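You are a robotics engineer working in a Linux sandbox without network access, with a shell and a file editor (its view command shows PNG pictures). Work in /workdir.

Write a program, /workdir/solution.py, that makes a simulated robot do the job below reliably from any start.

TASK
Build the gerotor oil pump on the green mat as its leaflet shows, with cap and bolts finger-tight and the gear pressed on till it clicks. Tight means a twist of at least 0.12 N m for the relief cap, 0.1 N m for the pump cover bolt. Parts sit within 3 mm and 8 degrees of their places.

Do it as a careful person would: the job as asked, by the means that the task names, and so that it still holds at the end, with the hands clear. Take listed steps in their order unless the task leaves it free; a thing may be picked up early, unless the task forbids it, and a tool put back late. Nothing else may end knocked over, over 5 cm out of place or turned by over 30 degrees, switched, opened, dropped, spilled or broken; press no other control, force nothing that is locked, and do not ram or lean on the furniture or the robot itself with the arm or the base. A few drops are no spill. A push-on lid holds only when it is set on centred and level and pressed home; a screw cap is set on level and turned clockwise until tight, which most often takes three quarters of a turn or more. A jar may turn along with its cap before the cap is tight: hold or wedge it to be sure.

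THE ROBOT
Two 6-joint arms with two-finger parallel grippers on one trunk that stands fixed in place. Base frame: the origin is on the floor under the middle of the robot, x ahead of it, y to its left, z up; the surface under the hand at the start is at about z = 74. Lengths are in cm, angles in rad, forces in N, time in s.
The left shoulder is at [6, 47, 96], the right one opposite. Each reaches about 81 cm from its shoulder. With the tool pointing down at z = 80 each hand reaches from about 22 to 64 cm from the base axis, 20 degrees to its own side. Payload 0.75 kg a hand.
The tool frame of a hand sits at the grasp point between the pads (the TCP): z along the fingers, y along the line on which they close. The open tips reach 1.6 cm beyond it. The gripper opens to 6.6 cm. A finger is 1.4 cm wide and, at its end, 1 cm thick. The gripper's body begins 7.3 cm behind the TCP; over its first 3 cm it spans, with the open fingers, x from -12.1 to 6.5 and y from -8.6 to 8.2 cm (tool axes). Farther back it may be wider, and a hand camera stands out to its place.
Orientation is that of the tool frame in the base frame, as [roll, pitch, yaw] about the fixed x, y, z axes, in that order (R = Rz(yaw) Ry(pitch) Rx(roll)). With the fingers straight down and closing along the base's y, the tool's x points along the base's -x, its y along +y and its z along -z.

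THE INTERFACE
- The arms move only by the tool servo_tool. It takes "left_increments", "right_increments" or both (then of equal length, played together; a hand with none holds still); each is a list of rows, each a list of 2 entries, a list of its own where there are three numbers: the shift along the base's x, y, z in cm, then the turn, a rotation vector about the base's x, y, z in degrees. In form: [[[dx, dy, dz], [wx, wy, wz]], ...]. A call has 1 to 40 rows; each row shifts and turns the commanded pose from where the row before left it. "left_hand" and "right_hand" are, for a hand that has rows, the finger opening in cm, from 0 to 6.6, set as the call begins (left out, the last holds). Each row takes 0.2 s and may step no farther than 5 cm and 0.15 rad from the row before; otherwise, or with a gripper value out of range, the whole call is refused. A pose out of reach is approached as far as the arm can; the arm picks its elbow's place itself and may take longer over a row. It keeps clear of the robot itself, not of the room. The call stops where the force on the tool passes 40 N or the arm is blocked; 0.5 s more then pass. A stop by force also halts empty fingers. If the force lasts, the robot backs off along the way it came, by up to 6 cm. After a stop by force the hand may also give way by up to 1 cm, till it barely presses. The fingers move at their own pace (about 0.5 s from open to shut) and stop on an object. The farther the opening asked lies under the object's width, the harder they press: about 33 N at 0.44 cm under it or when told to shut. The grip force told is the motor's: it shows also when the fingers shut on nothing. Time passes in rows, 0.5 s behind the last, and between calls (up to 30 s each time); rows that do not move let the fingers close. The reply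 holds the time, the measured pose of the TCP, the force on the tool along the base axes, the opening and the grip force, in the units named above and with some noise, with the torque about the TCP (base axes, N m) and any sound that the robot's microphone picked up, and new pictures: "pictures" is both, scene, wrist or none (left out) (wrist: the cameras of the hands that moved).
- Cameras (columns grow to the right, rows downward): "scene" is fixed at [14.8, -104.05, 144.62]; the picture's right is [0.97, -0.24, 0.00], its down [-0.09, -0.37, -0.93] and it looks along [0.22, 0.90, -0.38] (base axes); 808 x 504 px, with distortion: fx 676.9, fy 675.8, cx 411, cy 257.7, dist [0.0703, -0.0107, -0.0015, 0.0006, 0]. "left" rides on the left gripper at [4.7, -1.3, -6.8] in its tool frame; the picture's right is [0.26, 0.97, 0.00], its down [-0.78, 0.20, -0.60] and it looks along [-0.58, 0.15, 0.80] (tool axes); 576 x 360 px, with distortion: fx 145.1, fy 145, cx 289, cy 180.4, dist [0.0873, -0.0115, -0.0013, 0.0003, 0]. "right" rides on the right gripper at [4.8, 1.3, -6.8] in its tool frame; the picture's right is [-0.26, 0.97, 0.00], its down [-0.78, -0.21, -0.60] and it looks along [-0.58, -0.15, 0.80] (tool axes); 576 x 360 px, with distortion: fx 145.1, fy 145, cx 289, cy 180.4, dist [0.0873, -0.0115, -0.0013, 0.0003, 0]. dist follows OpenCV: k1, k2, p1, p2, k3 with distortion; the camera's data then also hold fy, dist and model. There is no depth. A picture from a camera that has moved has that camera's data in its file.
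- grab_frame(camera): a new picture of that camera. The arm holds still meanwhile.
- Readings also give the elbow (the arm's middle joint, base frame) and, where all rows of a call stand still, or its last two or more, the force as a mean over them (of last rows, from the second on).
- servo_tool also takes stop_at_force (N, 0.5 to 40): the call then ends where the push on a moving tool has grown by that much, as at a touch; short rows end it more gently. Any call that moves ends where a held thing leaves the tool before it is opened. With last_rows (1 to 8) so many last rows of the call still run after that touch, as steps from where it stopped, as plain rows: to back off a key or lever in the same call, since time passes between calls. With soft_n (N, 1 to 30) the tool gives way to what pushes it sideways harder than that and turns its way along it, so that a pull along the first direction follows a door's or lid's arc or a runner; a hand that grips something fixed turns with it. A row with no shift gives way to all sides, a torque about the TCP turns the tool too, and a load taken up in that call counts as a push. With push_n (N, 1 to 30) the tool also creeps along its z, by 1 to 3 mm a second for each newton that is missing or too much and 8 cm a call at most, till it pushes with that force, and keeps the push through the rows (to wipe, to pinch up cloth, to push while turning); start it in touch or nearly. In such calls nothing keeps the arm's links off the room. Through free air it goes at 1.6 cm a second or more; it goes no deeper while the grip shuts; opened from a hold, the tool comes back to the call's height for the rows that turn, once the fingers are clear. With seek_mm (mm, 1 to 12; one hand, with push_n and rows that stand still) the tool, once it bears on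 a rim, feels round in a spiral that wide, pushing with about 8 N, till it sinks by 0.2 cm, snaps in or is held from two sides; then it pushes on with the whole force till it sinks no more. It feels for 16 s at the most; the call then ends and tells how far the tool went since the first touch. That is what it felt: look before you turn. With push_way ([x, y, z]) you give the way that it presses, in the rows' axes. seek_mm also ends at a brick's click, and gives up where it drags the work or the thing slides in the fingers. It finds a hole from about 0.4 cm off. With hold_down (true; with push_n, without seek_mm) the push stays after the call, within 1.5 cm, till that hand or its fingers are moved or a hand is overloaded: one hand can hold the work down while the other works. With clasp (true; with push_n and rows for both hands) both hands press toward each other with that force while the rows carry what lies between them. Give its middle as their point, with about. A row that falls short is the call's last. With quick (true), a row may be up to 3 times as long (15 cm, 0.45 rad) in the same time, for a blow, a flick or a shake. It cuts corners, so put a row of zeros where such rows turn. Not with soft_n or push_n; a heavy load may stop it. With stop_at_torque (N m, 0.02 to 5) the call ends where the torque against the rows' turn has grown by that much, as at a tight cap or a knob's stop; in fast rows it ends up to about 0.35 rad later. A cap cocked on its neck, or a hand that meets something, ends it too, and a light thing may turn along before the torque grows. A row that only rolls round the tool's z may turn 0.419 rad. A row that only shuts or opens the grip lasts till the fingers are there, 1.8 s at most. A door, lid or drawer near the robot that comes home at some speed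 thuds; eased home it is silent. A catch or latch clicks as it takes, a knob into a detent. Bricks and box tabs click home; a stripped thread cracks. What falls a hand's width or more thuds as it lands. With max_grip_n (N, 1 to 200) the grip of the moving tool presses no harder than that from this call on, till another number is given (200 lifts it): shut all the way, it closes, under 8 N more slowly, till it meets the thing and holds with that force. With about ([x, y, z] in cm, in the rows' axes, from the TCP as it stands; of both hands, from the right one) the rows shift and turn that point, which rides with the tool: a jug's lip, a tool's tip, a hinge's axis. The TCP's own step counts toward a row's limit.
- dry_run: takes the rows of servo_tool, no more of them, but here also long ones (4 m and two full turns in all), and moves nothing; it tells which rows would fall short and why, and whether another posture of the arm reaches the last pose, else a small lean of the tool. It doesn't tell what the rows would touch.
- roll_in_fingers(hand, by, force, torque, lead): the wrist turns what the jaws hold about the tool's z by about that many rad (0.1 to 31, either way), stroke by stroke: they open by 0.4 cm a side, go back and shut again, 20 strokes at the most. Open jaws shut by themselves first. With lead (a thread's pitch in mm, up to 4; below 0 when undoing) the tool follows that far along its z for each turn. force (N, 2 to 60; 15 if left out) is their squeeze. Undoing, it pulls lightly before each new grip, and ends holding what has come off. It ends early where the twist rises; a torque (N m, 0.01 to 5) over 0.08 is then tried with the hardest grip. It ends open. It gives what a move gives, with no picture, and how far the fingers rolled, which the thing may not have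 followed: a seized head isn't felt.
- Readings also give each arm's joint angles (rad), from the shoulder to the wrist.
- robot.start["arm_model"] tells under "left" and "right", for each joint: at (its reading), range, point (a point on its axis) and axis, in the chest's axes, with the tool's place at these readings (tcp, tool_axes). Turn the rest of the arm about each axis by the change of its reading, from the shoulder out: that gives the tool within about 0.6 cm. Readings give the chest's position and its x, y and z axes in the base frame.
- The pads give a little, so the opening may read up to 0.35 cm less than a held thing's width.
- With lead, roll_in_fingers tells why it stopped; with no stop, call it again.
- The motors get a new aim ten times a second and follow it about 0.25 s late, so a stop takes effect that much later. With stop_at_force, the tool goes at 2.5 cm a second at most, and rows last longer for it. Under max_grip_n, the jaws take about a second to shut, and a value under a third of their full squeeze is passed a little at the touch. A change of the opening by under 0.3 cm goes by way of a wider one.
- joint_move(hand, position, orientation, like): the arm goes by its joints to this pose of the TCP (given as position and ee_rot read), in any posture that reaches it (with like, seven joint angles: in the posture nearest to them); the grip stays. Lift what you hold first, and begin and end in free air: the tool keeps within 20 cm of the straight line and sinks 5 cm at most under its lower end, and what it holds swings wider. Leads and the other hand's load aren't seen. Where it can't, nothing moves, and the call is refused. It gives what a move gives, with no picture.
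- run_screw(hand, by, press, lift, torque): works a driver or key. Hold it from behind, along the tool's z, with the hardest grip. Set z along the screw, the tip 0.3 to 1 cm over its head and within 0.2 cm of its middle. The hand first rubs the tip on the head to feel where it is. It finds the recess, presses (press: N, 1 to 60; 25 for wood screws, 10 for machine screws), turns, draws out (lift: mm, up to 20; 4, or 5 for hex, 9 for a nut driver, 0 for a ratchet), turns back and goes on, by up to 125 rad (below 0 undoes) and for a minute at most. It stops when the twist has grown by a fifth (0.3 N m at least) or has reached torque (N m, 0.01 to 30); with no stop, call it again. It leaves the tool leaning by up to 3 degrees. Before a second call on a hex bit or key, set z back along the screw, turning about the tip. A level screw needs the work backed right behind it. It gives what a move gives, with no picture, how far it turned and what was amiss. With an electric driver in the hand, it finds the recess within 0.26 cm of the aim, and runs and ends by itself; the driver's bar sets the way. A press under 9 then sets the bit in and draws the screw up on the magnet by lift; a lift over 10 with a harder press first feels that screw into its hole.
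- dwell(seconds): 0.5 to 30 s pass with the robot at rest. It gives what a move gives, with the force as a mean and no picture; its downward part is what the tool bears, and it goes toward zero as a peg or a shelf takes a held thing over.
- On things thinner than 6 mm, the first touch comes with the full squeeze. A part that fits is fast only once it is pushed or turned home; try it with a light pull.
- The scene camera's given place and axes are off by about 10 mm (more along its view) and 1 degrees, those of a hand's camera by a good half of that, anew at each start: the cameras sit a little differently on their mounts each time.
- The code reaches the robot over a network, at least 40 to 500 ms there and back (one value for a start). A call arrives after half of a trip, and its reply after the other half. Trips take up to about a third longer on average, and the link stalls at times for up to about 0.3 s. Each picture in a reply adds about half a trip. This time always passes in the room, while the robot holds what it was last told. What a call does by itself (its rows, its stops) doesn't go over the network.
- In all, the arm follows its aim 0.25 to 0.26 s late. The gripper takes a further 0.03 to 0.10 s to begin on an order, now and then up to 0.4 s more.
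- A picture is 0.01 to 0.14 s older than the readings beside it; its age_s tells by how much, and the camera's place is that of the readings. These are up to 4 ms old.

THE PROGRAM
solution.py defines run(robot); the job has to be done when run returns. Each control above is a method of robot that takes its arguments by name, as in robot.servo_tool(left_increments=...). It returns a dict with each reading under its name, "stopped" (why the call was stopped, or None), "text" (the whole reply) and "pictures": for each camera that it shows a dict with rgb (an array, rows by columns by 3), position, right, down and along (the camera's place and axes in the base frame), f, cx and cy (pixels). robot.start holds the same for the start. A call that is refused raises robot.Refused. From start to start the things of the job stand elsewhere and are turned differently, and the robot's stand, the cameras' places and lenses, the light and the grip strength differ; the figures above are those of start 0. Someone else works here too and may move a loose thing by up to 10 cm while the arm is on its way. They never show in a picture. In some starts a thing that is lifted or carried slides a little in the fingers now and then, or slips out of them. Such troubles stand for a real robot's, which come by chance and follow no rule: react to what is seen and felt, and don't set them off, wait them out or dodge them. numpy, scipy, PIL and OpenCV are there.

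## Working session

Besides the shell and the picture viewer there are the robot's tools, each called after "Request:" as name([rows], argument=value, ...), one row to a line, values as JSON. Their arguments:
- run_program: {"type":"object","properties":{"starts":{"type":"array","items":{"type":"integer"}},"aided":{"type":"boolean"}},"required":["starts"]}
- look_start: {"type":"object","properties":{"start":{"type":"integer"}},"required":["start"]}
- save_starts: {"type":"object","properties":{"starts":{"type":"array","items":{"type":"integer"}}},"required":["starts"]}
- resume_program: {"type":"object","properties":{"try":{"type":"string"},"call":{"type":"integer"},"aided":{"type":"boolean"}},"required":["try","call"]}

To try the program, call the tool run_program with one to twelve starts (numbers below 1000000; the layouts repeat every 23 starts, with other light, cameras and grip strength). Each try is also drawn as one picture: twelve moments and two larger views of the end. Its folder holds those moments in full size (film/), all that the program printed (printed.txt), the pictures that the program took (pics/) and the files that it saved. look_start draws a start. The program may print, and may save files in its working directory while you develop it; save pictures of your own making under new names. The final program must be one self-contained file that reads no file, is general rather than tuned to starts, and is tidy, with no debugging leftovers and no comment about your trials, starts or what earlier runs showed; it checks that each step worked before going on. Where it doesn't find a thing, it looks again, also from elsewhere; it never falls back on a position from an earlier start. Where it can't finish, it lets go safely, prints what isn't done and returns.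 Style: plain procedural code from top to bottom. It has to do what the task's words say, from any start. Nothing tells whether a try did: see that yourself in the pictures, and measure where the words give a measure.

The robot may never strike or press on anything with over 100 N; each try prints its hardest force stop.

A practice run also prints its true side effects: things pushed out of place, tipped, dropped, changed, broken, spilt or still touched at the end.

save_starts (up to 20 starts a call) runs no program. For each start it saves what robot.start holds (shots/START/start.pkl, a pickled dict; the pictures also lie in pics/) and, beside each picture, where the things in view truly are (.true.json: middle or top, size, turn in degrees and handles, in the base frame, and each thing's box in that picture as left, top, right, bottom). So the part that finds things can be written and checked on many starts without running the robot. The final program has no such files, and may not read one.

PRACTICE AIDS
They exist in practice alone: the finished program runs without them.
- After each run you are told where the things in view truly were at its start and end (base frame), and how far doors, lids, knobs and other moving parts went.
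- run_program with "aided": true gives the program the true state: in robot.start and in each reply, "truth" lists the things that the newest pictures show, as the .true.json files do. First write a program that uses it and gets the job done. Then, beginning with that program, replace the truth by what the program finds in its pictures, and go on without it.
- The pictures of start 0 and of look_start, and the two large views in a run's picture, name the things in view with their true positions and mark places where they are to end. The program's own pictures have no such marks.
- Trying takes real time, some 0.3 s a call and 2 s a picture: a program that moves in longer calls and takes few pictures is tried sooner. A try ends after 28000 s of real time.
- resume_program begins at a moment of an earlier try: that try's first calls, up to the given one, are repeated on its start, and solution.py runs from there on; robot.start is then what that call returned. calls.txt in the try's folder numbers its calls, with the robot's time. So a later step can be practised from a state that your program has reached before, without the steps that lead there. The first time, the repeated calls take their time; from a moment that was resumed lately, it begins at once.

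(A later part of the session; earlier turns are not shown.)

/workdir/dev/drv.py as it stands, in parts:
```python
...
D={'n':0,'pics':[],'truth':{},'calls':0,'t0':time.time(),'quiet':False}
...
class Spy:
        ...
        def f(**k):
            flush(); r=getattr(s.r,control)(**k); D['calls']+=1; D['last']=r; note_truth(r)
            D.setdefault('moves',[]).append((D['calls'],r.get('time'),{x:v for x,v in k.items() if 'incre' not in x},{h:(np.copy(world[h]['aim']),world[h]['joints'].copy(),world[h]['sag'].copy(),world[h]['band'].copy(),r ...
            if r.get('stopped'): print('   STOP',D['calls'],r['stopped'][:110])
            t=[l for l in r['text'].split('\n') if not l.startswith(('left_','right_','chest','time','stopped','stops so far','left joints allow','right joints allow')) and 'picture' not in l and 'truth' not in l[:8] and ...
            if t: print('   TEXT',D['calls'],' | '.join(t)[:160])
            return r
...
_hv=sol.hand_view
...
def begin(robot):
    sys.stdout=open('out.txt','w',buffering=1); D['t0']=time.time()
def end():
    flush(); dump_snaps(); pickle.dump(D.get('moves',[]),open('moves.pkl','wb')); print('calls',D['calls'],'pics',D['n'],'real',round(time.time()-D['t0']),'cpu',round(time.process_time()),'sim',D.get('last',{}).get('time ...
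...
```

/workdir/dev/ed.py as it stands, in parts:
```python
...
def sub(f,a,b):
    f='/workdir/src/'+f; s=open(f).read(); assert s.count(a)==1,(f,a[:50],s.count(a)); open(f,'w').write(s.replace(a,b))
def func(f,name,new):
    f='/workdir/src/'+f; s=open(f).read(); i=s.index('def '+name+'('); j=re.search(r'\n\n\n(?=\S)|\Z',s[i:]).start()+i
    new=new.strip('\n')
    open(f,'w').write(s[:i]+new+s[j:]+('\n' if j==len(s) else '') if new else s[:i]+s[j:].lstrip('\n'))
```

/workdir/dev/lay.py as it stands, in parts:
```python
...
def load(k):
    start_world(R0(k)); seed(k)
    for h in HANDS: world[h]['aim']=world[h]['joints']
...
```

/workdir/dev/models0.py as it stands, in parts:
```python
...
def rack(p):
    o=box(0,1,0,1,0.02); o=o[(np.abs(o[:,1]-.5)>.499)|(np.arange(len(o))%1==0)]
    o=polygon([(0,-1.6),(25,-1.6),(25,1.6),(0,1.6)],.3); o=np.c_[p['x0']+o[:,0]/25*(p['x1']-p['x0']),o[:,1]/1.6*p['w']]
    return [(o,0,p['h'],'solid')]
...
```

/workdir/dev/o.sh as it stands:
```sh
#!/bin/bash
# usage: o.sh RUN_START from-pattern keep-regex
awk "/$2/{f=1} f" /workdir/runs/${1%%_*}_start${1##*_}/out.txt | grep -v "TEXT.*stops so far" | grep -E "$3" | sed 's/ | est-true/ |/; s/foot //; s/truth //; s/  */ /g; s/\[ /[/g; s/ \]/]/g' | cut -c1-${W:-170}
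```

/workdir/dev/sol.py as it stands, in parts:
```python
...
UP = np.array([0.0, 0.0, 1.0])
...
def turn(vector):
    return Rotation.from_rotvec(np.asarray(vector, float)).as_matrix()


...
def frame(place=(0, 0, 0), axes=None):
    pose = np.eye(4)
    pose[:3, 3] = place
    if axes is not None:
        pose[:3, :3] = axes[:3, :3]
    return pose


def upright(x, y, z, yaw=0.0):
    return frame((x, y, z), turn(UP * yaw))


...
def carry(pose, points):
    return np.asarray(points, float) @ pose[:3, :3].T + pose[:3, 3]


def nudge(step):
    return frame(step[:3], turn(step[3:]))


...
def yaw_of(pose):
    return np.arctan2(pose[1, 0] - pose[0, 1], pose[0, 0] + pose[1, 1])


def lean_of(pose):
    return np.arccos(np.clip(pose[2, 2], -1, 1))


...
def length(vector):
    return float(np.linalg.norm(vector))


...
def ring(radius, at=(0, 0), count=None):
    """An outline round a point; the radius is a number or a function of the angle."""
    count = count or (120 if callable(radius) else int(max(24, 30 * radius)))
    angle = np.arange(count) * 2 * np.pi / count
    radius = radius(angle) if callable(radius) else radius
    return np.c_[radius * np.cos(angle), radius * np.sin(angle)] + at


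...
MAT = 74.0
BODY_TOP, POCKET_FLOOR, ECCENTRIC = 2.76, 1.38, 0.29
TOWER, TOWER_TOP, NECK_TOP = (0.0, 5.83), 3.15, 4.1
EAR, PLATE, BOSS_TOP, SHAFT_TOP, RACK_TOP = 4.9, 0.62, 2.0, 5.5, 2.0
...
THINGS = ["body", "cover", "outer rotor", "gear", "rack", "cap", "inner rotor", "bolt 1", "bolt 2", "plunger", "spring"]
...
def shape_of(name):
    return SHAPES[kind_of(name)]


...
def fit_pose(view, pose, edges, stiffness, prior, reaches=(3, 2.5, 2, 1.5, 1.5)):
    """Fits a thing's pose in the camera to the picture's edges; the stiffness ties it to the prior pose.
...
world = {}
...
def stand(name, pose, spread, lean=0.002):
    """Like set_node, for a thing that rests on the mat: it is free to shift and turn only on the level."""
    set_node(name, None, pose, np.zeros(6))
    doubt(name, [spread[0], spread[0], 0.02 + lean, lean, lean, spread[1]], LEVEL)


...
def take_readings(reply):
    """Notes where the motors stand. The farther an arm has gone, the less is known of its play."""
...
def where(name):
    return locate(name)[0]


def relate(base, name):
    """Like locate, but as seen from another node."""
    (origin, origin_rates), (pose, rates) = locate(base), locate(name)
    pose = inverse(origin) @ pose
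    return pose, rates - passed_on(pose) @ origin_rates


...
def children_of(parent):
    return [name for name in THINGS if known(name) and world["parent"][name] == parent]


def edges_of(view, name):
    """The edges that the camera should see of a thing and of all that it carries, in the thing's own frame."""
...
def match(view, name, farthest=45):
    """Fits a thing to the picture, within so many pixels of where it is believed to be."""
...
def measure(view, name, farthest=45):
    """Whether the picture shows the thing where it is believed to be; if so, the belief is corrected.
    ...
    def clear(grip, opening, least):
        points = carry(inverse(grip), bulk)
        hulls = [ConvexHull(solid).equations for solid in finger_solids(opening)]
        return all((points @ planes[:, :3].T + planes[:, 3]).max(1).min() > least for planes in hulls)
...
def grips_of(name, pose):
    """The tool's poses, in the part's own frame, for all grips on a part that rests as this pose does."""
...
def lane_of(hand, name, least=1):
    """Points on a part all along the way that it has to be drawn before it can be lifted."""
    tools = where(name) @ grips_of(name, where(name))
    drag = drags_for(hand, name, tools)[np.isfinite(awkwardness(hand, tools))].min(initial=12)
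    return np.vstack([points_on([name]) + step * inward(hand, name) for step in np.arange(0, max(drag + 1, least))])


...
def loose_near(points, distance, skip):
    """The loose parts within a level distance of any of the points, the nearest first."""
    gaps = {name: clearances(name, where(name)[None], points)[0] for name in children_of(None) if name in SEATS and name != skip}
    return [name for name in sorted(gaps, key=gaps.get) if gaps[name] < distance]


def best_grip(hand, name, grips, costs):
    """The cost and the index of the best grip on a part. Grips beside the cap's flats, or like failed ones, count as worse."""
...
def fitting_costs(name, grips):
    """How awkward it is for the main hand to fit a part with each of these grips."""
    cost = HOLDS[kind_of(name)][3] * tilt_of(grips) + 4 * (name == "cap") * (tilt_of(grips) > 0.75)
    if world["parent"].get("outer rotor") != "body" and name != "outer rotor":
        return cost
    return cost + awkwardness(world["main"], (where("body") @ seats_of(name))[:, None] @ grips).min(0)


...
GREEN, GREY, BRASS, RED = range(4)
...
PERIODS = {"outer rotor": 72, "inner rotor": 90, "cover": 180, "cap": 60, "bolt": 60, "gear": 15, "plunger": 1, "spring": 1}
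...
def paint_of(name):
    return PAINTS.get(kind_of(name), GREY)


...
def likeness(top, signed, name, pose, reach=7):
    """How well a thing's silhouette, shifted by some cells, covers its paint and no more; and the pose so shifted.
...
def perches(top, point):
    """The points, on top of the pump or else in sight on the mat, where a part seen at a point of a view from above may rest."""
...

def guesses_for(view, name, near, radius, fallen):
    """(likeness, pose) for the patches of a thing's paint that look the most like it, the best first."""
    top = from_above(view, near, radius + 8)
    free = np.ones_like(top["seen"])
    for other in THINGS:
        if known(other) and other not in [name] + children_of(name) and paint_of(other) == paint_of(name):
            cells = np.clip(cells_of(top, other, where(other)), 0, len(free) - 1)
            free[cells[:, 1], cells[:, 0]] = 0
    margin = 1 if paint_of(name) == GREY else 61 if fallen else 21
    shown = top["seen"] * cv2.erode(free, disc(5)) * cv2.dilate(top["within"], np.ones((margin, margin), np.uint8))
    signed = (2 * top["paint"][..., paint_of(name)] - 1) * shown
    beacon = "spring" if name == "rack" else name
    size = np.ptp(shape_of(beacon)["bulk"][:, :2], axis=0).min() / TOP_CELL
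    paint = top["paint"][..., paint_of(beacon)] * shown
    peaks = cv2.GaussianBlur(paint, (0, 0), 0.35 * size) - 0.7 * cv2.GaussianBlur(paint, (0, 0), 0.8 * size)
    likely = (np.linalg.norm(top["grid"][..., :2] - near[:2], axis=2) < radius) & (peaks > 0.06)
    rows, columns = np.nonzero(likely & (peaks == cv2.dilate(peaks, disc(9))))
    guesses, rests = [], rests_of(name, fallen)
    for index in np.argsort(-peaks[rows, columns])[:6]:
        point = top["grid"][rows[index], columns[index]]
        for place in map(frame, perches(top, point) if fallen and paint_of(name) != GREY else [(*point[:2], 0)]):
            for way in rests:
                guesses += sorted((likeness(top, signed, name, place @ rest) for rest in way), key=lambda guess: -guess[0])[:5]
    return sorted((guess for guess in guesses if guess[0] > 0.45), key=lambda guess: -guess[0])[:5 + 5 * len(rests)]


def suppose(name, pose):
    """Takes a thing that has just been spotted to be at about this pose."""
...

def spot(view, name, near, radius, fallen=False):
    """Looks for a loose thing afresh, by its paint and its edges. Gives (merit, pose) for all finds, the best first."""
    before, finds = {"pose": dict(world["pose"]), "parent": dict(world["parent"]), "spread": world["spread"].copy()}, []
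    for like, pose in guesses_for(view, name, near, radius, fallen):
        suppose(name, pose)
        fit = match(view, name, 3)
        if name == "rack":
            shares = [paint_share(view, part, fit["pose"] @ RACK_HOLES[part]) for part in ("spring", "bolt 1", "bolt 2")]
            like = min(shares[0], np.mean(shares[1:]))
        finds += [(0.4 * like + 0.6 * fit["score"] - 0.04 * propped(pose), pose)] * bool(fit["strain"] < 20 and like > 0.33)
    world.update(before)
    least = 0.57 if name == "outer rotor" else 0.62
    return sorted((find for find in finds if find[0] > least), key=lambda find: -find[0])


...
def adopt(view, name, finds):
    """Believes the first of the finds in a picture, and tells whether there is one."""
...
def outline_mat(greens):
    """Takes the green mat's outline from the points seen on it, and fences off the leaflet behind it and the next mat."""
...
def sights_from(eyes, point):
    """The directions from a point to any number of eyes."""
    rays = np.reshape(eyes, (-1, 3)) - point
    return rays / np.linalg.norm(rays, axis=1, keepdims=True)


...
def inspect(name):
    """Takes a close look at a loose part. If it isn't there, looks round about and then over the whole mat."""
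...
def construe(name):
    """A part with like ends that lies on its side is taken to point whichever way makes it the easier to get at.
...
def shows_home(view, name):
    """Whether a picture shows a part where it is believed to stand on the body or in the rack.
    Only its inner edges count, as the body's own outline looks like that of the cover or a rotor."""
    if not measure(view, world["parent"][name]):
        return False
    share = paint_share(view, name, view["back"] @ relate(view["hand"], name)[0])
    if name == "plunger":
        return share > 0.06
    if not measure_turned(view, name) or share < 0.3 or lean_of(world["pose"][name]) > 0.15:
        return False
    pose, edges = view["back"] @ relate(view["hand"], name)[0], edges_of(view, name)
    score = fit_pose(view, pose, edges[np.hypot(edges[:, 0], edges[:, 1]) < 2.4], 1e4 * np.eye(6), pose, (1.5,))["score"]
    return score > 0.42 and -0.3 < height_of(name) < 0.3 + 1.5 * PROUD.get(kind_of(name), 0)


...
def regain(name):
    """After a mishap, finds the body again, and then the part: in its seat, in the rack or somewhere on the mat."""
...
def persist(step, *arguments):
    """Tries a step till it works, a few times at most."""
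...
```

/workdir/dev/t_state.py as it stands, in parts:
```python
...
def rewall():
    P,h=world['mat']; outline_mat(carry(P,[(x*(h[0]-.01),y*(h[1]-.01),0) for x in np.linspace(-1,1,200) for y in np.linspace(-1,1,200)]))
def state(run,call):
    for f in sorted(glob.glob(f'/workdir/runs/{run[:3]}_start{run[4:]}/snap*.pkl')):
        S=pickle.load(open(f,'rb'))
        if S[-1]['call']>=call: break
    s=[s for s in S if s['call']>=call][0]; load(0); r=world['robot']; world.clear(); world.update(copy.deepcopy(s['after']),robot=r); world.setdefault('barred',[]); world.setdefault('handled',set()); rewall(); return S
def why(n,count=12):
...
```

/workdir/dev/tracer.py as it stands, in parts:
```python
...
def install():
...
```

```bash
cd /workdir; cp -r src /tmp/src_037; cp dev/sol.py /tmp/solution_037.py; cat dev/t_edge.py; nproc; cd dev; python3 - <<'EOF'
from ed import *
func('s8_find.py','perches','''def perches(top, point, slack):
    """The points on top of the pump, give or take some slack, where a part seen at a point of a view from above may rest."""
    pump = np.vstack([carry(where(name), shape_of(name)["bulk"]) for name in ["body"] + children_of("body")])
    sight, found = sights_from(top["eye"], point)[0], []
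    for level in MAT + np.array([BODY_TOP, BODY_TOP + PLATE, NECK_TOP]):
        spot = point + sight * (level + 0.7 - point[2]) / sight[2]
        if abs(pump[np.linalg.norm(pump[:, :2] - spot[:2], axis=1) < slack, 2].max(initial=MAT) - level) < 0.45:
            found.append((*spot[:2], level - MAT))
    hidden = np.linalg.norm(np.cross(pump - point, sight), axis=1)[pump[:, 2] > point[2]].min() < 0.3
    return found, hidden
''')
sub('s8_find.py','''        for place in map(frame, perches(top, point) if fallen and paint_of(name) != GREY else [(*point[:2], 0)]):
            for way in rests:
                guesses += sorted((likeness(top, signed, name, place @ rest) for rest in way), key=lambda guess: -guess[0])[:5]
''','''        for place, way in chances_for(top, name, point, rests, fallen):
            tried = [likeness(top, signed, name, frame(place) @ rest) for rest in way]
            guesses += sorted(tried, key=lambda guess: -guess[0])[:5]
''')
sub('s8_find.py','''def guesses_for(''','''def chances_for(top, name, point, rests, fallen):
    """(place, poses) for each way in which a part that is seen at a point may rest, on the mat or on the pump.
    Of a grey part on the pump only the overhang stands out, and it is looked for lying flat."""
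    on_mat = [((*point[:2], 0), way) for way in rests]
    if not fallen or name in ("body", "inner rotor"):
        return on_mat
    if paint_of(name) == GREY:
        return on_mat + [(place, rests[0]) for place in perches(top, point, 2.0)[0]]
    places, hidden = perches(top, point, 0.8)
    return on_mat * (not hidden) + [(place, way) for place in places for way in rests]


def guesses_for(''')
EOF
python3 ../build.py
```

```text
import drv
from drv import *
import glob
S=[s for f in sorted(glob.glob('/workdir/runs/035_start1024/snap*.pkl'))[1:2] for s in pickle.load(open(f,'rb')) if 199<s['call']<300]
for s in S[int(sys.argv[1])::2][:8]:
    world.clear(); world.update(copy.deepcopy(s['world']),handled={'outer rotor'},barred=[]); p=dict(s['picture']); p['rgb']=cv2.imdecode(p['rgb'],1)
    v=drv._hv(s['hand'],p); t=time.time()
    for o in THINGS:
        if o!='outer rotor': measure(v,o)
    F=spot(v,'outer rotor',np.array([44,-20,74.]),20,True); n='outer rotor'
    txt=' '.join('%.2f%s t%.0f y%.0f'%(m,carry(P,UP*.7).round(1),np.degrees(lean_of(P)),np.degrees(np.arctan2(P[1,2],P[0,2]))) for m,P in F[:3])
    if adopt(v,n,F): P=where(n); txt+=' => %s t%.0f y%.0f'%(carry(P,UP*.7).round(1),np.degrees(lean_of(P)),np.degrees(np.arctan2(P[1,2],P[0,2])))
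    print(s['call'],txt,'%.1fs'%(time.time()-t))
2
```

```bash
cd /workdir/dev; export OMP_NUM_THREADS=1 OPENBLAS_NUM_THREADS=1; cat > t_perch.py <<'EOF'
import drv
from drv import *
import glob
run,lo,hi=sys.argv[1],int(sys.argv[2]),int(sys.argv[3])
S=[s for f in sorted(glob.glob(f'/workdir/runs/{run}/snap*.pkl'))[:2] for s in pickle.load(open(f,'rb')) if lo<s['call']<hi]
for s in S[:16]:
    world.clear(); world.update(copy.deepcopy(s['world']),handled={'outer rotor'},barred=[]); p=dict(s['picture']); p['rgb']=cv2.imdecode(p['rgb'],1)
    v=drv._hv(s['hand'],p); t=time.time(); n='outer rotor'
    stand(n,upright(44,-20,74),(1,.2))
    for o in THINGS:
        if o!='outer rotor': measure(v,o)
    F=spot(v,'outer rotor',np.array([44,-20,74.]),20,True)
    txt=' '.join('%.2f%s t%.0f'%(m,carry(P,UP*.7).round(1),np.degrees(lean_of(P))) for m,P in F[:3])
    if adopt(v,n,F): P=where(n); txt+=' => %s t%.0f'%(carry(P,UP*.7).round(1),np.degrees(lean_of(P)))
    print(s['call'],'d%.0f'%length((where(s['hand'])@world[s['hand']]['mount'])[:3,3]-(44,-20,77)),txt,'%.1fs'%(time.time()-t))
EOF
(python3 t_perch.py 039_start1024 200 300 > /tmp/a.txt 2>&1 &) ; python3 t_perch.py 035_start1024 199 300 > /tmp/b.txt 2>&1; sleep 2; cat /tmp/a.txt; echo; cat /tmp/b.txt
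```

```text
205 d11  0.5s
209 d11  0.2s
213 d21  1.4s
217 d20  0.3s
221 d22 0.58[ 43.6 -20.2  75.7] t22 0.58[ 43.4 -20.2  75.7] t22 0.58[ 43.4 -20.2  75.7] t22 => [ 43.6 -20.   75.7] t13 1.6s
225 d12  1.3s
229 d14  1.2s
233 d28  0.2s
237 d28  0.5s
240 d30 0.66[ 45.1 -21.2  77.5] t0 0.65[ 45.  -21.2  77.5] t0 0.64[ 45.  -21.2  77.5] t0 => [ 44.7 -20.4  77.5] t0 1.0s
247 d33  0.2s
254 d12  1.3s
258 d14  1.0s
262 d23 0.61[ 45.4 -20.6  75.7] t22 0.58[ 45.6 -20.6  75.7] t22 0.58[ 45.6 -20.6  74.7] t0 => [ 45.2 -20.2  76. ] t9 1.3s
266 d23  0.9s
270 d23 0.67[ 44.7 -21.2  77.5] t0 0.67[ 44.7 -21.2  77.5] t0 0.66[ 44.7 -21.2  77.5] t0 => [ 44.6 -20.4  77.5] t0 1.0s

203 d10 0.63[ 43.4 -23.2  76.7] t90 0.58[ 43.4 -23.2  76.7] t90 => [ 43.7 -23.4  77. ] t91 0.9s
207 d13 0.61[ 44.  -23.6  76.7] t90 0.60[ 44.  -23.4  76.7] t90 0.58[ 44.  -23.4  76.7] t90 => [ 43.8 -23.4  77. ] t88 1.0s
211 d22 0.74[ 43.6 -23.2  76.7] t90 0.73[ 43.6 -23.2  76.7] t90 0.73[ 43.6 -23.2  76.7] t90 => [ 43.8 -23.4  76.8] t91 0.8s
215 d22 0.70[ 43.8 -23.   76.7] t90 0.68[ 43.8 -23.   76.7] t90 0.68[ 43.6 -23.   76.7] t90 => [ 43.7 -23.3  76.7] t90 1.3s
219 d23 0.63[ 44.  -24.2  76.7] t90 0.63[ 44.  -24.2  76.7] t90 0.59[ 44.  -24.2  76.7] t90 => [ 43.7 -23.4  76.7] t90 1.3s
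223 d25 0.71[ 43.8 -23.4  76.7] t90 0.70[ 43.8 -23.4  76.7] t90 0.70[ 43.8 -23.4  76.7] t90 => [ 43.6 -23.3  76.8] t89 1.3s
227 d14 0.70[ 43.6 -23.2  76.7] t90 0.69[ 43.6 -23.2  76.7] t90 0.69[ 43.8 -23.4  76.7] t90 => [ 43.7 -23.4  76.9] t89 0.9s
231 d18 0.66[ 43.8 -23.   76.7] t90 0.64[ 43.8 -23.   76.7] t90 0.62[ 44.  -23.2  76.7] t90 => [ 43.7 -23.3  76.8] t90 1.4s
235 d29 0.62[ 44.6 -23.2  76.7] t90 0.59[ 44.6 -23.2  76.7] t90 => [ 43.7 -23.3  76.7] t90 1.1s
238 d29 0.61[ 44.4 -24.   76.7] t90 0.60[ 44.4 -24.   76.7] t90 0.60[ 44.4 -24.   76.7] t90 => [ 43.7 -23.4  76.8] t90 1.0s
245 d32  0.4s
253 d19 0.60[ 44.  -24.   76.7] t90 0.60[ 44.  -24.   76.7] t90 0.59[ 44.  -24.   76.7] t90 => [ 43.7 -23.5  76.7] t89 1.3s
260 d11 0.65[ 43.6 -23.2  76.7] t90 0.64[ 43.6 -23.2  76.7] t90 0.63[ 43.6 -23.2  76.7] t90 => [ 43.6 -23.3  76.9] t89 1.0s
264 d15 0.62[ 43.8 -23.2  76.7] t90 0.61[ 43.8 -23.   76.7] t90 0.59[ 43.8 -23.2  76.7] t90 => [ 43.7 -23.3  76.8] t90 1.4s
268 d23 0.67[ 43.8 -23.2  76.7] t90 0.66[ 43.8 -23.2  76.7] t90 0.65[ 43.8 -23.2  76.7] t90 => [ 43.7 -23.3  76.7] t90 1.1s
272 d15 0.70[ 43.8 -23.4  76.7] t90 0.69[ 43.8 -23.4  76.7] t90 0.68[ 43.6 -23.2  76.7] t90 => [ 43.6 -23.3  76.8] t89 0.9s
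```

```bash
cd /workdir/dev; export OMP_NUM_THREADS=1 OPENBLAS_NUM_THREADS=1; grep -n "^def match" -A32 sol.py; grep -n "^def measure(" -A22 sol.py; cat > t_perch2.py <<'EOF'
import drv
from drv import *
import glob
S=[s for f in sorted(glob.glob(f'/workdir/runs/039_start1024/snap*.pkl'))[:1] for s in pickle.load(open(f,'rb')) if 200<s['call']<300]
_l=sol.likeness; L=[]
def lk(*a,**k):
    r=_l(*a,**k); L.append(r); return r
sol.likeness=lk
for s in S[:16]:
    world.clear(); world.update(copy.deepcopy(s['world']),handled={'outer rotor'},barred=[]); p=dict(s['picture']); p['rgb']=cv2.imdecode(p['rgb'],1)
    v=drv._hv(s['hand'],p); t=time.time(); n='outer rotor'
    stand(n,upright(44,-20,74),(1,.2))
    for o in THINGS:
        if o!='outer rotor': measure(v,o)
    L.clear(); G=guesses_for(v,n,np.array([44,-20,74.]),20,True)
    P=sorted([r for r in L if r[1][2,3]>76 and lean_of(r[1])<.1],key=lambda r:-r[0])
    best=[]
    W=copy.deepcopy({k:world[k] for k in ('pose','parent','spread')})
    for y in range(0,72,9):
        suppose(n,upright(44.6,-20.4,76.76,np.radians(y))); f=sol.match(v,n,3); best.append((round(f['score'],2),round(f['strain'])))
    print(s['call'],len(G),len(P),' '.join('%.2f%s'%(m,Q[:3,3].round(1)) for m,Q in P[:2]),'| true-pos match',sorted(best)[::-1][:4])
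EOF
python3 t_perch2.py
```

```text
683:def match(view, name, farthest=45):
684-    """Fits a thing to the picture, within so many pixels of where it is believed to be."""
685-    pose, rates = relate(view["hand"], name)
686-    pose = view["back"] @ pose
687-    edges = edges_of(view, name) if prominence(view, name) else np.zeros((0, 8))
688-    fit = search_pose(view, pose, edges, rates @ world["spread"] @ rates.T, farthest)
689-    return dict(fit, rates=rates, step=difference(pose, fit["pose"]))
690-
691-
692-def measure(view, name, farthest=45):
693-    """Whether the picture shows the thing where it is believed to be; if so, the belief is corrected.
694-    The wider the search and the less there is to see, the better the fit has to be."""
695-    fit = match(view, name, farthest)
696-    good = fit["score"] > 0.42 + np.clip(0.7 * (fit["reach"] - 3) / (fit["count"] + 1), 0, 0.3) and fit["strain"] < 30
697-    if good:
698-        learn(fit["rates"], fit["step"], fit["information"])
699-    return good
700-
701-
702-# ---------------------------------------------------------------- moving an arm
703-# A joint follows its aim only outside a dead band. Its sag is the middle of that band, its slack the aim's place in it.
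704-
705-DOWN = np.diag([-1.0, 1.0, -1.0])
706-STIFFNESS = np.array([4300, 21000, 45000, 2000, 3700, 1900])
707-ROLL = np.eye(6)[5]
708-WIDE, WRIST, ARM = 6.6, 20.0, 60.6
709-
710-
711-def restate(hand, aim):
712-    """Commands an aim outright. Rows only tell changes, and the robot's own sum of them drifts."""
713-    arm, pose = world[hand], forward(world[hand]["chain"], aim)[0]
714-    arm["aim"], angles = aim, Rotation.from_matrix(pose[:3, :3]).as_euler("xyz")
715-    with suppress(world["robot"].Refused):
692:def measure(view, name, farthest=45):
693-    """Whether the picture shows the thing where it is believed to be; if so, the belief is corrected.
694-    The wider the search and the less there is to see, the better the fit has to be."""
695-    fit = match(view, name, farthest)
696-    good = fit["score"] > 0.42 + np.clip(0.7 * (fit["reach"] - 3) / (fit["count"] + 1), 0, 0.3) and fit["strain"] < 30
697-    if good:
698-        learn(fit["rates"], fit["step"], fit["information"])
699-    return good
700-
701-
702-# ---------------------------------------------------------------- moving an arm
703-# A joint follows its aim only outside a dead band. Its sag is the middle of that band, its slack the aim's place in it.
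704-
705-DOWN = np.diag([-1.0, 1.0, -1.0])
706-STIFFNESS = np.array([4300, 21000, 45000, 2000, 3700, 1900])
707-ROLL = np.eye(6)[5]
708-WIDE, WRIST, ARM = 6.6, 20.0, 60.6
709-
710-
711-def restate(hand, aim):
712-    """Commands an aim outright. Rows only tell changes, and the robot's own sum of them drifts."""
713-    arm, pose = world[hand], forward(world[hand]["chain"], aim)[0]
714-    arm["aim"], angles = aim, Rotation.from_matrix(pose[:3, :3]).as_euler("xyz")
205 7 8 0.17[ 44.3 -21.5  76.8] 0.16[ 44.3 -21.5  76.8] | true-pos match [(0.68, 1), (0.67, 1), (0.42, 0), (0.4, 0)]
209 0 0  | true-pos match [(0.64, 1), (0.63, 2), (0.34, 0), (0.3, 0)]
213 45 8 0.36[ 44.9 -21.   76.8] 0.35[ 44.9 -21.   76.8] | true-pos match [(0.85, 2), (0.85, 0), (0.85, 0), (0.83, 1)]
217 0 0  | true-pos match [(0.67, 0), (0.66, 2), (0.66, 1), (0.66, 0)]
221 50 0  | true-pos match [(0.75, 1), (0.75, 0), (0.75, 0), (0.73, 2)]
225 45 8 0.32[ 45.  -20.9  76.8] 0.32[ 45.  -20.9  76.8] | true-pos match [(0.73, 0), (0.72, 1), (0.72, 0), (0.71, 2)]
229 38 8 0.23[ 45.3 -21.   76.8] 0.23[ 45.3 -21.   76.8] | true-pos match [(0.63, 3), (0.62, 1), (0.61, 1), (0.35, 1)]
233 0 0  | true-pos match [(0.91, 0), (0.91, 0), (0.91, 0), (0.91, 0)]
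237 0 8 0.13[ 46.3 -19.5  76.8] 0.12[ 46.3 -19.3  76.8] | true-pos match [(0.7, 3), (0.69, 2), (0.69, 1), (0.68, 0)]
240 30 8 0.52[ 45.  -21.2  76.8] 0.51[ 45.1 -21.2  76.8] | true-pos match [(0.75, 1), (0.74, 0), (0.74, 0), (0.73, 2)]
247 0 0  | true-pos match [(0.7, 0), (0.7, 0), (0.68, 1), (0.67, 1)]
254 45 8 0.27[ 44.9 -21.1  76.8] 0.25[ 44.9 -21.1  76.8] | true-pos match [(0.76, 1), (0.76, 0), (0.76, 0), (0.65, 1)]
258 30 0  | true-pos match [(0.62, 0), (0.61, 1), (0.6, 2), (0.59, 2)]
262 45 0  | true-pos match [(0.76, 1), (0.76, 0), (0.75, 0), (0.4, 0)]
266 28 8 0.26[ 45.8 -21.5  76.8] 0.25[ 45.8 -21.5  76.8] | true-pos match [(0.69, 2), (0.69, 1), (0.68, 0), (0.68, 0)]
270 33 8 0.52[ 44.7 -21.2  76.8] 0.52[ 44.7 -21.2  76.8] | true-pos match [(0.77, 0), (0.76, 2), (0.76, 1), (0.76, 0)]
```

```bash
cd /workdir/dev; export OMP_NUM_THREADS=1 OPENBLAS_NUM_THREADS=1; cp /tmp/src_037/s8_find.py ../src/s8_find.py; grep -n "^def ring" -A6 sol.py; grep -n "^def nudge" -A6 sol.py; grep -n "^def displace" -A8 sol.py; python3 - <<'EOF'
from ed import *
sub('s8_find.py','''def spot(view, name, near, radius, fallen=False):''','''def inner_score(view, name, pose):
    """How well a part's inner edges show at a pose in the camera. The body's outline looks like that of the cover or a rotor."""
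    edges = edges_of(view, name)
    return fit_pose(view, pose, edges[np.hypot(edges[:, 0], edges[:, 1]) < 2.4], 1e4 * np.eye(6), pose, (1.5,))["score"]


def guesses_on_body(view, name):
    """(likeness, pose) for a ring that lies flat on top of the body, where only its edges tell it from what is under it."""
    guesses = []
    for x, y in where("body")[:2, 3] + ring(3.0, count=6):
        for yaw in np.radians(range(0, PERIODS[name], 12)):
            suppose(name, upright(x, y, MAT + BODY_TOP, yaw))
            fit = match(view, name, 25)
            pose = where(name) @ nudge(fit["step"])
            if fit["score"] > 0.55 and 0.5 < length(pose[:2, 3] - where("body")[:2, 3]) < 6:
                guesses.append((inner_score(view, name, fit["pose"]), upright(*pose[:2, 3], MAT + BODY_TOP, yaw_of(pose))))
    return sorted((guess for guess in guesses if guess[0] > 0.5), key=lambda guess: -guess[0])[:3]


def spot(view, name, near, radius, fallen=False):''')
sub('s8_find.py','''    for like, pose in guesses_for(view, name, near, radius, fallen):
        suppose(name, pose)''','''    guesses = guesses_for(view, name, near, radius, fallen)
    if fallen and name == "outer rotor" and name in world["handled"]:
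        guesses += guesses_on_body(view, name)
    for like, pose in guesses:
        suppose(name, pose)''')
sub('s9z_run.py','''    """Whether a picture shows a part where it is believed to stand on the body or in the rack.
    Only its inner edges count, as the body's own outline looks like that of the cover or a rotor."""''','''    """Whether a picture shows a part where it is believed to stand on the body or in the rack."""''')
sub('s9z_run.py','''    pose, edges = view["back"] @ relate(view["hand"], name)[0], edges_of(view, name)
    score = fit_pose(view, pose, edges[np.hypot(edges[:, 0], edges[:, 1]) < 2.4], 1e4 * np.eye(6), pose, (1.5,))["score"]
''','''    score = inner_score(view, name, view["back"] @ relate(view["hand"], name)[0])
''')
EOF
python3 ../build.py; (python3 t_perch.py 039_start1024 200 300 > /tmp/a.txt 2>&1 &) ; python3 t_perch.py 035_start1024 199 300 > /tmp/b.txt 2>&1; sleep 4; cat /tmp/a.txt; echo; cat /tmp/b.txt
```

```text
88:def ring(radius, at=(0, 0), count=None):
89-    """An outline round a point; the radius is a number or a function of the angle."""
90-    count = count or (120 if callable(radius) else int(max(24, 30 * radius)))
91-    angle = np.arange(count) * 2 * np.pi / count
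92-    radius = radius(angle) if callable(radius) else radius
93-    return np.c_[radius * np.cos(angle), radius * np.sin(angle)] + at
94-
42:def nudge(step):
43-    return frame(step[:3], turn(step[3:]))
44-
45-
46-def difference(pose, other):
47-    """The step (shift, turn), in the axes of pose, that leads from pose to other."""
48-    step = inverse(pose) @ other
633:def displace(name, step):
634-    """Moves a node by a known step in its own frame."""
635-    change = np.eye(len(world["spread"]))
636-    change[slot(name), slot(name)] = passed_on(step)
637-    world["spread"] = change @ world["spread"] @ change.T
638-    world["pose"][name] = nudge(difference(np.eye(4), world["pose"][name] @ step))
639-
640-
641-def learn(rates, step, information):
205 d11  2.2s
209 d11  2.0s
213 d21 0.86[ 44.7 -20.4  77.5] t0 0.85[ 44.7 -20.4  77.5] t0 0.85[ 44.7 -20.4  77.5] t0 => [ 44.7 -20.4  77.5] t0 3.5s
217 d20 0.75[ 44.7 -20.4  77.5] t0 0.75[ 44.7 -20.4  77.5] t0 0.75[ 44.7 -20.4  77.5] t0 => [ 44.7 -20.4  77.5] t0 2.1s
221 d22 0.77[ 44.7 -20.4  77.5] t0 0.77[ 44.7 -20.4  77.5] t0 0.77[ 44.7 -20.4  77.5] t0 => [ 44.7 -20.4  77.5] t0 3.4s
225 d12 0.76[ 44.7 -20.4  77.5] t0 0.76[ 44.7 -20.4  77.5] t0 0.74[ 44.7 -20.4  77.5] t0 => [ 44.7 -20.4  77.5] t0 3.0s
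229 d14 0.69[ 44.7 -20.4  77.5] t0 => [ 44.7 -20.4  77.5] t0 2.9s
233 d28  1.1s
237 d28 0.73[ 44.7 -20.4  77.5] t0 0.73[ 44.7 -20.4  77.5] t0 0.73[ 44.7 -20.4  77.5] t0 => [ 44.7 -20.4  77.5] t0 2.2s
240 d30 0.77[ 44.7 -20.4  77.5] t0 0.77[ 44.7 -20.4  77.5] t0 0.77[ 44.7 -20.4  77.5] t0 => [ 44.7 -20.4  77.5] t0 2.7s
247 d33 0.73[ 44.7 -20.4  77.5] t0 0.72[ 44.7 -20.4  77.5] t0 0.72[ 44.7 -20.4  77.5] t0 => [ 44.7 -20.4  77.5] t0 2.1s
254 d12 0.80[ 44.7 -20.4  77.5] t0 0.79[ 44.7 -20.4  77.5] t0 => [ 44.7 -20.4  77.5] t0 3.1s
258 d14 0.70[ 44.7 -20.4  77.5] t0 => [ 44.7 -20.4  77.5] t0 3.0s
262 d23 0.81[ 44.7 -20.4  77.5] t0 0.81[ 44.7 -20.4  77.5] t0 0.79[ 44.7 -20.4  77.5] t0 => [ 44.7 -20.4  77.5] t0 3.2s
266 d23 0.76[ 44.7 -20.4  77.5] t0 0.75[ 44.7 -20.4  77.5] t0 0.75[ 44.7 -20.4  77.5] t0 => [ 44.7 -20.4  77.5] t0 2.7s
270 d23 0.80[ 44.6 -20.4  77.5] t0 0.80[ 44.6 -20.4  77.5] t0 0.79[ 44.7 -20.4  77.5] t0 => [ 44.6 -20.4  77.5] t0 2.8s

203 d10 0.63[ 43.4 -23.2  76.7] t90 0.58[ 43.4 -23.2  76.7] t90 => [ 43.7 -23.4  77. ] t91 2.5s
207 d13 0.61[ 44.  -23.6  76.7] t90 0.60[ 44.  -23.4  76.7] t90 0.58[ 44.  -23.4  76.7] t90 => [ 43.8 -23.4  77. ] t88 2.9s
211 d22 0.74[ 43.6 -23.2  76.7] t90 0.73[ 43.6 -23.2  76.7] t90 0.73[ 43.6 -23.2  76.7] t90 => [ 43.8 -23.4  76.8] t91 2.6s
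215 d22 0.70[ 43.8 -23.   76.7] t90 0.68[ 43.8 -23.   76.7] t90 0.68[ 43.6 -23.   76.7] t90 => [ 43.7 -23.3  76.7] t90 3.1s
219 d23 0.63[ 44.  -24.2  76.7] t90 0.63[ 44.  -24.2  76.7] t90 0.59[ 44.  -24.2  76.7] t90 => [ 43.7 -23.4  76.7] t90 3.0s
223 d25 0.71[ 43.8 -23.4  76.7] t90 0.70[ 43.8 -23.4  76.7] t90 0.70[ 43.8 -23.4  76.7] t90 => [ 43.6 -23.3  76.8] t89 3.0s
227 d14 0.70[ 43.6 -23.2  76.7] t90 0.69[ 43.6 -23.2  76.7] t90 0.69[ 43.8 -23.4  76.7] t90 => [ 43.7 -23.4  76.9] t89 2.2s
231 d18 0.66[ 43.8 -23.   76.7] t90 0.64[ 43.8 -23.   76.7] t90 0.62[ 44.  -23.2  76.7] t90 => [ 43.7 -23.3  76.8] t90 3.0s
235 d29 0.62[ 44.6 -23.2  76.7] t90 0.59[ 44.6 -23.2  76.7] t90 => [ 43.7 -23.3  76.7] t90 2.7s
238 d29 0.61[ 44.4 -24.   76.7] t90 0.60[ 44.4 -24.   76.7] t90 0.60[ 44.4 -24.   76.7] t90 => [ 43.7 -23.4  76.8] t90 2.7s
245 d32  2.1s
253 d19 0.60[ 44.  -24.   76.7] t90 0.60[ 44.  -24.   76.7] t90 0.59[ 44.  -24.   76.7] t90 => [ 43.7 -23.5  76.7] t89 3.1s
260 d11 0.65[ 43.6 -23.2  76.7] t90 0.64[ 43.6 -23.2  76.7] t90 0.63[ 43.6 -23.2  76.7] t90 => [ 43.6 -23.3  76.9] t89 2.1s
264 d15 0.62[ 43.8 -23.2  76.7] t90 0.61[ 43.8 -23.   76.7] t90 0.59[ 43.8 -23.2  76.7] t90 => [ 43.7 -23.3  76.8] t90 3.1s
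268 d23 0.67[ 43.8 -23.2  76.7] t90 0.66[ 43.8 -23.2  76.7] t90 0.65[ 43.8 -23.2  76.7] t90 => [ 43.7 -23.3  76.7] t90 3.0s
272 d15 0.70[ 43.8 -23.4  76.7] t90 0.69[ 43.8 -23.4  76.7] t90 0.68[ 43.6 -23.2  76.7] t90 => [ 43.6 -23.3  76.8] t89 2.3s
```

```bash
cd /workdir/dev; export OMP_NUM_THREADS=1 OPENBLAS_NUM_THREADS=1; cat > t_plan3.py <<'EOF'
from t_state import *
n='outer rotor'
state('035_1024',215)
for y in (151,-29,60,100):
    P=upright(43.6,-23.4,76.76,np.radians(y))@frame((0,0,0),turn((0,np.pi/2,0)))@frame((0,0,-.7))
    stand(n,P,(.1,.1)); construe(n); why(n,5)
stand(n,upright(44.7,-20.4,76.76),(.1,.1)); why(n,5); g=grips_of(n,where(n)); print(best_grip(world['main'],n,g,fitting_costs(n,g)))
EOF
Q=1 python3 t_plan3.py 2>&1 | cut -c1-220; cat > p_resume.py <<'EOF'
from tracer import *
import glob
def load_state(robot,run,call):
    for f in sorted(glob.glob(f'/workdir/runs/{run}/snap*.pkl')):
        S=pickle.load(open(f,'rb'))
        if S[-1]['call']>=call: break
    s=[s for s in S if s['call']==call][0]
    world.clear(); world.update(copy.deepcopy(s['after']),robot=robot); world.setdefault('barred',[]); world.setdefault('handled',set())
    P,h=world['mat']; outline_mat(carry(P,[(x*(h[0]-.01),y*(h[1]-.01),0) for x in np.linspace(-1,1,200) for y in np.linspace(-1,1,200)]))
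    D['calls']=call; sol.take_readings(robot.start); D['last']=robot.start
class Enough(BaseException): pass
def job(robot):
    load_state(robot,'035_start1024',184)
    world['handled'].add('outer rotor')
    t=sol.take_readings
    def limited(r):
        if D['calls']>184+170: raise Enough()
        t(r)
    sol.take_readings=limited
    try:
        sol.regain('outer rotor'); sol.inspect('outer rotor')
    except RuntimeError as e: print('first',e)
    print('DONE',sol.persist(sol.fit,'outer rotor'))
def go(robot):
    begin(robot); install()
    try: job(Spy(robot))
    except BaseException: traceback.print_exc(file=sys.stdout)
    finally: end()
EOF
cat ../solution.py
```

```text
outer rotor at [ 44.2 -23.7  76.8] axis [-0.87  0.48 -0.  ] in rack frame [24.  11.6] main right
    left dist 80.4 none
    right dist 44.7 20 14/151,body4:0.0 46/151,body4:0.0 40/151,body4:0.0 33/151,body4:0.0 27/151,body4:0.0
   plan inf None None
outer rotor at [ 43.  -23.1  76.8] axis [ 0.87 -0.48  0.  ] in rack frame [23.4 10.4] main right
    left dist 79.2 none
    right dist 44.1 18 40/151,body4:0.0 27/151,body4:0.0 14/151,body4:0.0 21/151,body4:0.0 14/151,body4:0.0
   plan inf None None
outer rotor at [ 43.2 -24.   76.8] axis [0.5  0.87 0.  ] in rack frame [24.3 10.7] main right
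    left dist 80.2 none
    right dist 43.8 12 7/60,cap4:0.6 33/60,body0:0.6 14/60,body0:0.6 27/60,body0:0.6 0/60,cap4:0.6
   plan 6.366589437609219 right (array([ 54.04, -27.53,  74.  ]), np.float64(0.0), np.float64(39.53408786402681))
outer rotor at [ 43.5 -22.7  76.8] axis [ 0.17 -0.98  0.  ] in rack frame [23.  10.9] main right
    left dist 79.1 none
    right dist 44.7 21 27/-80,body0:0.8 7/-80,body0:0.8 14/-80,body0:0.8 21/-80,body0:0.8 0/-80,body0:0.8
   plan 9.7395109092761 right (array([ 36.26, -31.32,  76.75]), np.float64(90.0), np.float64(0.0))
outer rotor at [ 44.7 -20.4  76.8] axis [0. 0. 1.] in rack frame [20.7 12.1] main right
    left dist 77.7 none
    right dist 47.0 125 14/60,body4:1.0 7/60,body4:1.0 21/-0,body0:1.0 14/-0,body0:1.0 21/60,body4:1.0
   plan 1.0159988505718967 right (array([ 38.24, -29.41,  74.  ]), np.float64(0.0), np.float64(0.0))
(np.float64(0.3596635737392635), np.int64(16))
import sys; sys.path.insert(0,'/workdir/dev')
import p_resume as T
def run(robot): T.go(robot)
```

Request:
resume_program(try="035_start1024", call=184, aided=true)

```text
start 1024: the program ran to its end; ended at 405 s after 101 calls; force stops 0; side effects: none; picture: runs/040_start1024/film.png
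truly, at the start (base frame, cm): pump body middle [46.5, -16.1, 76.0], turned -79.0 degrees; outer rotor middle [41.7, -1.8, 74.7], turned -163.0 degrees; inner rotor with shaft middle [32.5, 0.1, 78.2], turned -65.0 degrees; pump cover middle [55.4, -0.1, 75.0], turned -22.0 degrees; brass relief plunger middle [63.7, -11.7, 74.8], turned -17.0 degrees; red relief spring middle [32.5, -19.5, 76.1], turned -90.0 degrees; pump cover bolt middle [32.5, -8.0, 75.8], turned -90.0 degrees; pump cover bolt middle [32.5, -13.5, 75.8], turned -90.0 degrees; relief cap middle [47.2, -26.4, 74.9], turned 2.0 degrees; drive gear middle [61.9, -20.1, 74.9], turned -52.0 degrees; fuel injector middle [37.8, -42.2, 78.3], turned -90.0 degrees; injector grommet middle [31.0, -41.8, 74.7], turned -90.0 degrees; fuel injector middle [37.8, -47.2, 78.3], turned -90.0 degrees; injector grommet middle [31.0, -46.8, 74.7], turned -90.0 degrees; fuel injector middle [37.8, -52.2, 78.3], turned -90.0 degrees; injector grommet middle [31.0, -51.8, 74.7], turned -90.0 degrees
truly, at the end (base frame, cm): pump body middle [46.5, -16.1, 76.0], turned -79.0 degrees; outer rotor middle [45.5, -16.6, 76.1], turned -155.0 degrees; inner rotor with shaft middle [32.5, 0.1, 78.2], turned -65.0 degrees; pump cover middle [55.4, -0.1, 75.0], turned -22.0 degrees; brass relief plunger middle [63.7, -11.7, 74.8], turned -17.0 degrees; red relief spring middle [32.5, -19.5, 76.1], turned -90.0 degrees; pump cover bolt middle [32.5, -8.0, 75.8], turned -90.0 degrees; pump cover bolt middle [32.5, -13.5, 75.8], turned -90.0 degrees; relief cap middle [47.2, -26.4, 74.9], turned 2.0 degrees; drive gear middle [61.9, -20.1, 74.9], turned -52.0 degrees; fuel injector middle [37.8, -42.2, 78.3], turned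 -90.0 degrees; injector grommet middle [31.0, -41.8, 74.7], turned -90.0 degrees; fuel injector middle [37.8, -47.2, 78.3], turned -90.0 degrees; oil pump leaflet middle [77.9, -13.4, 95.3], turned -89.0 degrees; injector grommet middle [31.0, -46.8, 74.7], turned -90.0 degrees; fuel injector middle [37.8, -52.2, 78.3], turned -90.0 degrees
```

```bash
cd /workdir/dev; export OMP_NUM_THREADS=1 OPENBLAS_NUM_THREADS=1; W=170 ./o.sh 040_1024 "." "^#|Trouble|first|DONE" 2>/dev/null | head -20 || true; (cd ..; W=170 dev/o.sh 040_1024 "." "^#|Trouble|first|DONE" | head -20); cat > t_plan4.py <<'EOF'
from t_state import *
import drv
n='outer rotor'
S=state('035_1024',215); s=[s for s in S if s['call']==211][0]
r=world['robot']; world.update(copy.deepcopy(s['world']),robot=r); rewall(); world['handled'].add(n)
p=dict(s['picture']); p['rgb']=cv2.imdecode(p['rgb'],1)
v=drv._hv(s['hand'],p)
for o in THINGS:
    if o!=n: measure(v,o)
adopt(v,n,spot(v,n,np.array([44,-20,74.]),20,True)); construe(n); why(n,5)
lane = lane_of('right', n, 10); print(loose_near(lane,8,n))
EOF
Q=1 python3 t_plan4.py 2>&1 | cut -c1-220; grep -n "^def loose_near" -A8 sol.py; grep -n "^def best_shift" -A30 sol.py; grep -n "^def grips_of" -A28 sol.py
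```

```text
# regain outer rotor @184
# check_home outer rotor 0.20 @187
# inspect outer rotor @200
# fit outer rotor @221
# inspect outer rotor @221
# pick right outer rotor [0.2 -0.1 2.6]t0 @245
# insert outer rotor @261
# check_home outer rotor @284
DONE True
# regain outer rotor @184
# check_home outer rotor 0.20 @187
# inspect outer rotor @200
# fit outer rotor @221
# inspect outer rotor @221
# pick right outer rotor [0.2 -0.1 2.6]t0 @245
# insert outer rotor @261
# check_home outer rotor @284
DONE True
outer rotor at [ 43.3 -23.8  76.7] axis [ 0.5   0.87 -0.  ] in rack frame [24.1 10.7] main right
    left dist 80.0 none
    right dist 43.9 12 0/60,cap4:0.6 7/60,body0:0.5 33/60,body0:0.5 27/60,body0:0.5 14/60,body0:0.5
   plan 6.572269654717461 right (array([ 54.05, -25.61,  74.  ]), np.float64(0.0), np.float64(39.53408786402681))
['cap']
1119:def loose_near(points, distance, skip):
1120-    """The loose parts within a level distance of any of the points, the nearest first."""
1121-    gaps = {name: clearances(name, where(name)[None], points)[0] for name in children_of(None) if name in SEATS and name != skip}
1122-    return [name for name in sorted(gaps, key=gaps.get) if gaps[name] < distance]
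1123-
1124-
1125-def best_grip(hand, name, grips, costs):
1126-    """The cost and the index of the best grip on a part. Grips beside the cap's flats, or like failed ones, count as worse."""
1127-    tools = where(name) @ grips
433:def best_shifts(view, seen, reach, count):
434-    """The shifts in pixels, within the reach, that lay an outline best on the picture's edges."""
435-    if "edges" not in view:
436-        view["edges"] = edge_map(view["tone"], 0.9)
437-    padded = np.pad(view["edges"], ((reach, reach), (reach, reach), (0, 0)))
438-    total = np.zeros((2 * reach + 1, 2 * reach + 1), np.float32)
439-    ways = (doubled(seen["normal"]) * seen["weight"][:, None]).astype(np.float32)
440-    for (column, row), way in zip(np.rint(seen["pixels"]).astype(int), ways):
441-        total += padded[row:row + 2 * reach + 1, column:column + 2 * reach + 1] @ way
442-    rows, columns = np.nonzero(total == cv2.dilate(total, np.ones((5, 5), np.uint8)))
443-    return [np.array([columns[i], rows[i]]) - reach for i in np.argsort(-total[rows, columns])[:count]]
444-
445-
446-def search_pose(view, prior, edges, spread, farthest):
447-    """The best fit of a thing that is expected at a pose in the camera, give or take a covariance."""
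448-    stiffness = np.linalg.inv(spread)
449-    seen = outline_in(view, prior, edges)
450-    if seen["weight"].sum() < 3:
451-        return {"pose": prior, "score": 0.0, "count": 0.0, "strain": 0.0, "reach": 0}
452-    axes = np.repeat(np.eye(2), len(seen["points"]), axis=0)
453-    rates = edge_rates(view, prior, np.vstack([seen["points"]] * 2), axes)
454-    weighted = rates * np.tile(seen["weight"], 2)[:, None] / seen["weight"].sum()
455-    reach = int(np.clip(3 * np.sqrt(((rates @ spread) * weighted).sum() / 2), 2, farthest))
456-    fits = []
457-    for shift in best_shifts(view, seen, reach, 1 + (reach > 3) + 2 * (reach > 12)):
458-        step = np.linalg.solve(weighted.T @ rates + stiffness / 5, weighted.T @ (axes @ shift))
459-        fits.append(fit_pose(view, prior @ nudge(step), edges, stiffness, prior))
460-    best = max(fits, key=lambda fit: fit["score"] - 0.004 * fit["strain"])
461-    if 0.2 < best["score"] < 0.55 and best["count"] > 100:
462-        best = fit_pose(view, best["pose"], edges, stiffness, prior)
463-    return dict(best, reach=reach)
--
1267:def best_shift(name, keep_clear=np.zeros((0, 3))):
1268-    """(cost, hand, grip, place) for the best way to set a part down elsewhere."""
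1269-    (places, costs), grips, best = free_places(name, keep_clear), grips_of(name, where(name)), (np.inf, None, None, None)
1270-    for hand in HANDS:
1271-        onward = np.array([(awkwardness(hand, places @ grip) + costs).min(initial=np.inf) if possible else np.inf
1272-                           for grip, possible in zip(grips, np.isfinite(awkwardness(hand, where(name) @ grips)))])
1273-        for _ in range(4):
1274-            cost, index = best_grip(hand, name, grips, onward)
1275-            if index is None or cost >= best[0]:
1276-                break
1277-            rest_cost, place = best_place(hand, name, grips[index], places, costs)
1278-            cost += rest_cost - onward[index] + 0.5 * (hand != world["main"])
1279-            if cost < best[0]:
1280-                best = cost, hand, grips[index], places[place]
1281-            onward[index] = np.inf
1282-    return best
1283-
1284-
1285-def best_site(hand, bother=1.5):
1286-    """(cost, place, parts in the way) for where this hand had best build the pump, if it is such a bother to move the body."""
1287-    places = np.concatenate([where("body")[None], mat_places("body", upright(0, 0, MAT))])
1288-    elsewhere = np.arange(len(places)) > 0
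1289-    needed = np.where(elsewhere, 2.7, 2.0)
1290-    costs = site_costs(hand, places) + np.where(clearances("body", places, points_on(["rack"])) > needed, 0, np.inf)
1291-    loose = [name for name in standing(["body", "rack"]) if world["parent"][name] is None]
1292-    blocked = np.reshape([clearances("body", places, points_on([name])) < needed for name in loose], (len(loose), len(places)))
1293-    costs += 1.5 * blocked.sum(0) + bother * elsewhere
1294-    best = np.argmin(costs)
1295-    return costs[best], places[best], [name for name, hit in zip(loose, blocked[:, best]) if hit]
1296-
1297-
1064:def grips_of(name, pose):
1065-    """The tool's poses, in the part's own frame, for all grips on a part that rests as this pose does."""
1066-    height, _, step, _ = HOLDS[kind_of(name)]
1067-    if name == "body":
1068-        return WALL_GRIPS
1069-    if propped(pose) or (lying(pose) and not inverted(pose)):
1070-        above, tilts = np.arctan2(pose[2, 1], pose[2, 0]), np.r_[TILTS, -TILTS[2::2]]
1071-        ways = [(above + np.pi * (side > 0), side * (lean_of(pose) - tilt)) for side in (-1, 1) for tilt in tilts]
1072-    else:
1073-        tilts = np.pi - TILTS if inverted(pose) else TILTS
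1074-        ways = [(facing, tilt) for facing in np.radians(range(0, 360, step)) for tilt in tilts]
1075-    grips = np.array([grip_at(UP * height, facing, tilt) for facing, tilt in ways])
1076-    tools = pose @ grips
1077-    lowest = tools[:, 2, 3] + tools[:, 2, :3] @ TIP - 0.5 * np.abs(tools[:, 2, 0])
1078-    floor = carry(pose, shape_of(name)["rims"])[:, 2].min()
1079-    grips[:, :3, 3] += np.maximum(0, max(MAT + 0.15, floor + 0.3 * (floor > MAT + 2)) - lowest)[:, None] * pose[2, :3]
1080-    return grips
1081-
1082-
1083-def opening_for(name):
1084-    return min(WIDE, HOLDS[kind_of(name)][1] + 1.4)
1085-
1086-
1087-def drags_for(hand, name, tools):
1088-    """How far a part has to be drawn toward the shoulder before that is strong enough to lift it with each of these grips."""
1089-    shoulder = world[hand]["chain"]["points"][1, :2]
1090-    wrist, tips = (np.linalg.norm(tools[..., :2, 3] - back * tools[..., :2, 2] - shoulder, axis=-1) for back in (WRIST, 0))
1091-    elbow = ARM / 2 * np.sin(postures(hand, tools)[1][..., 1] + 0.2)
1092-    moment = 1.17 * elbow + 1.14 * wrist + 0.53 * tips + MASSES.get(name, 0) * from_shoulder(hand, where(name)[:3, 3])[0]
```

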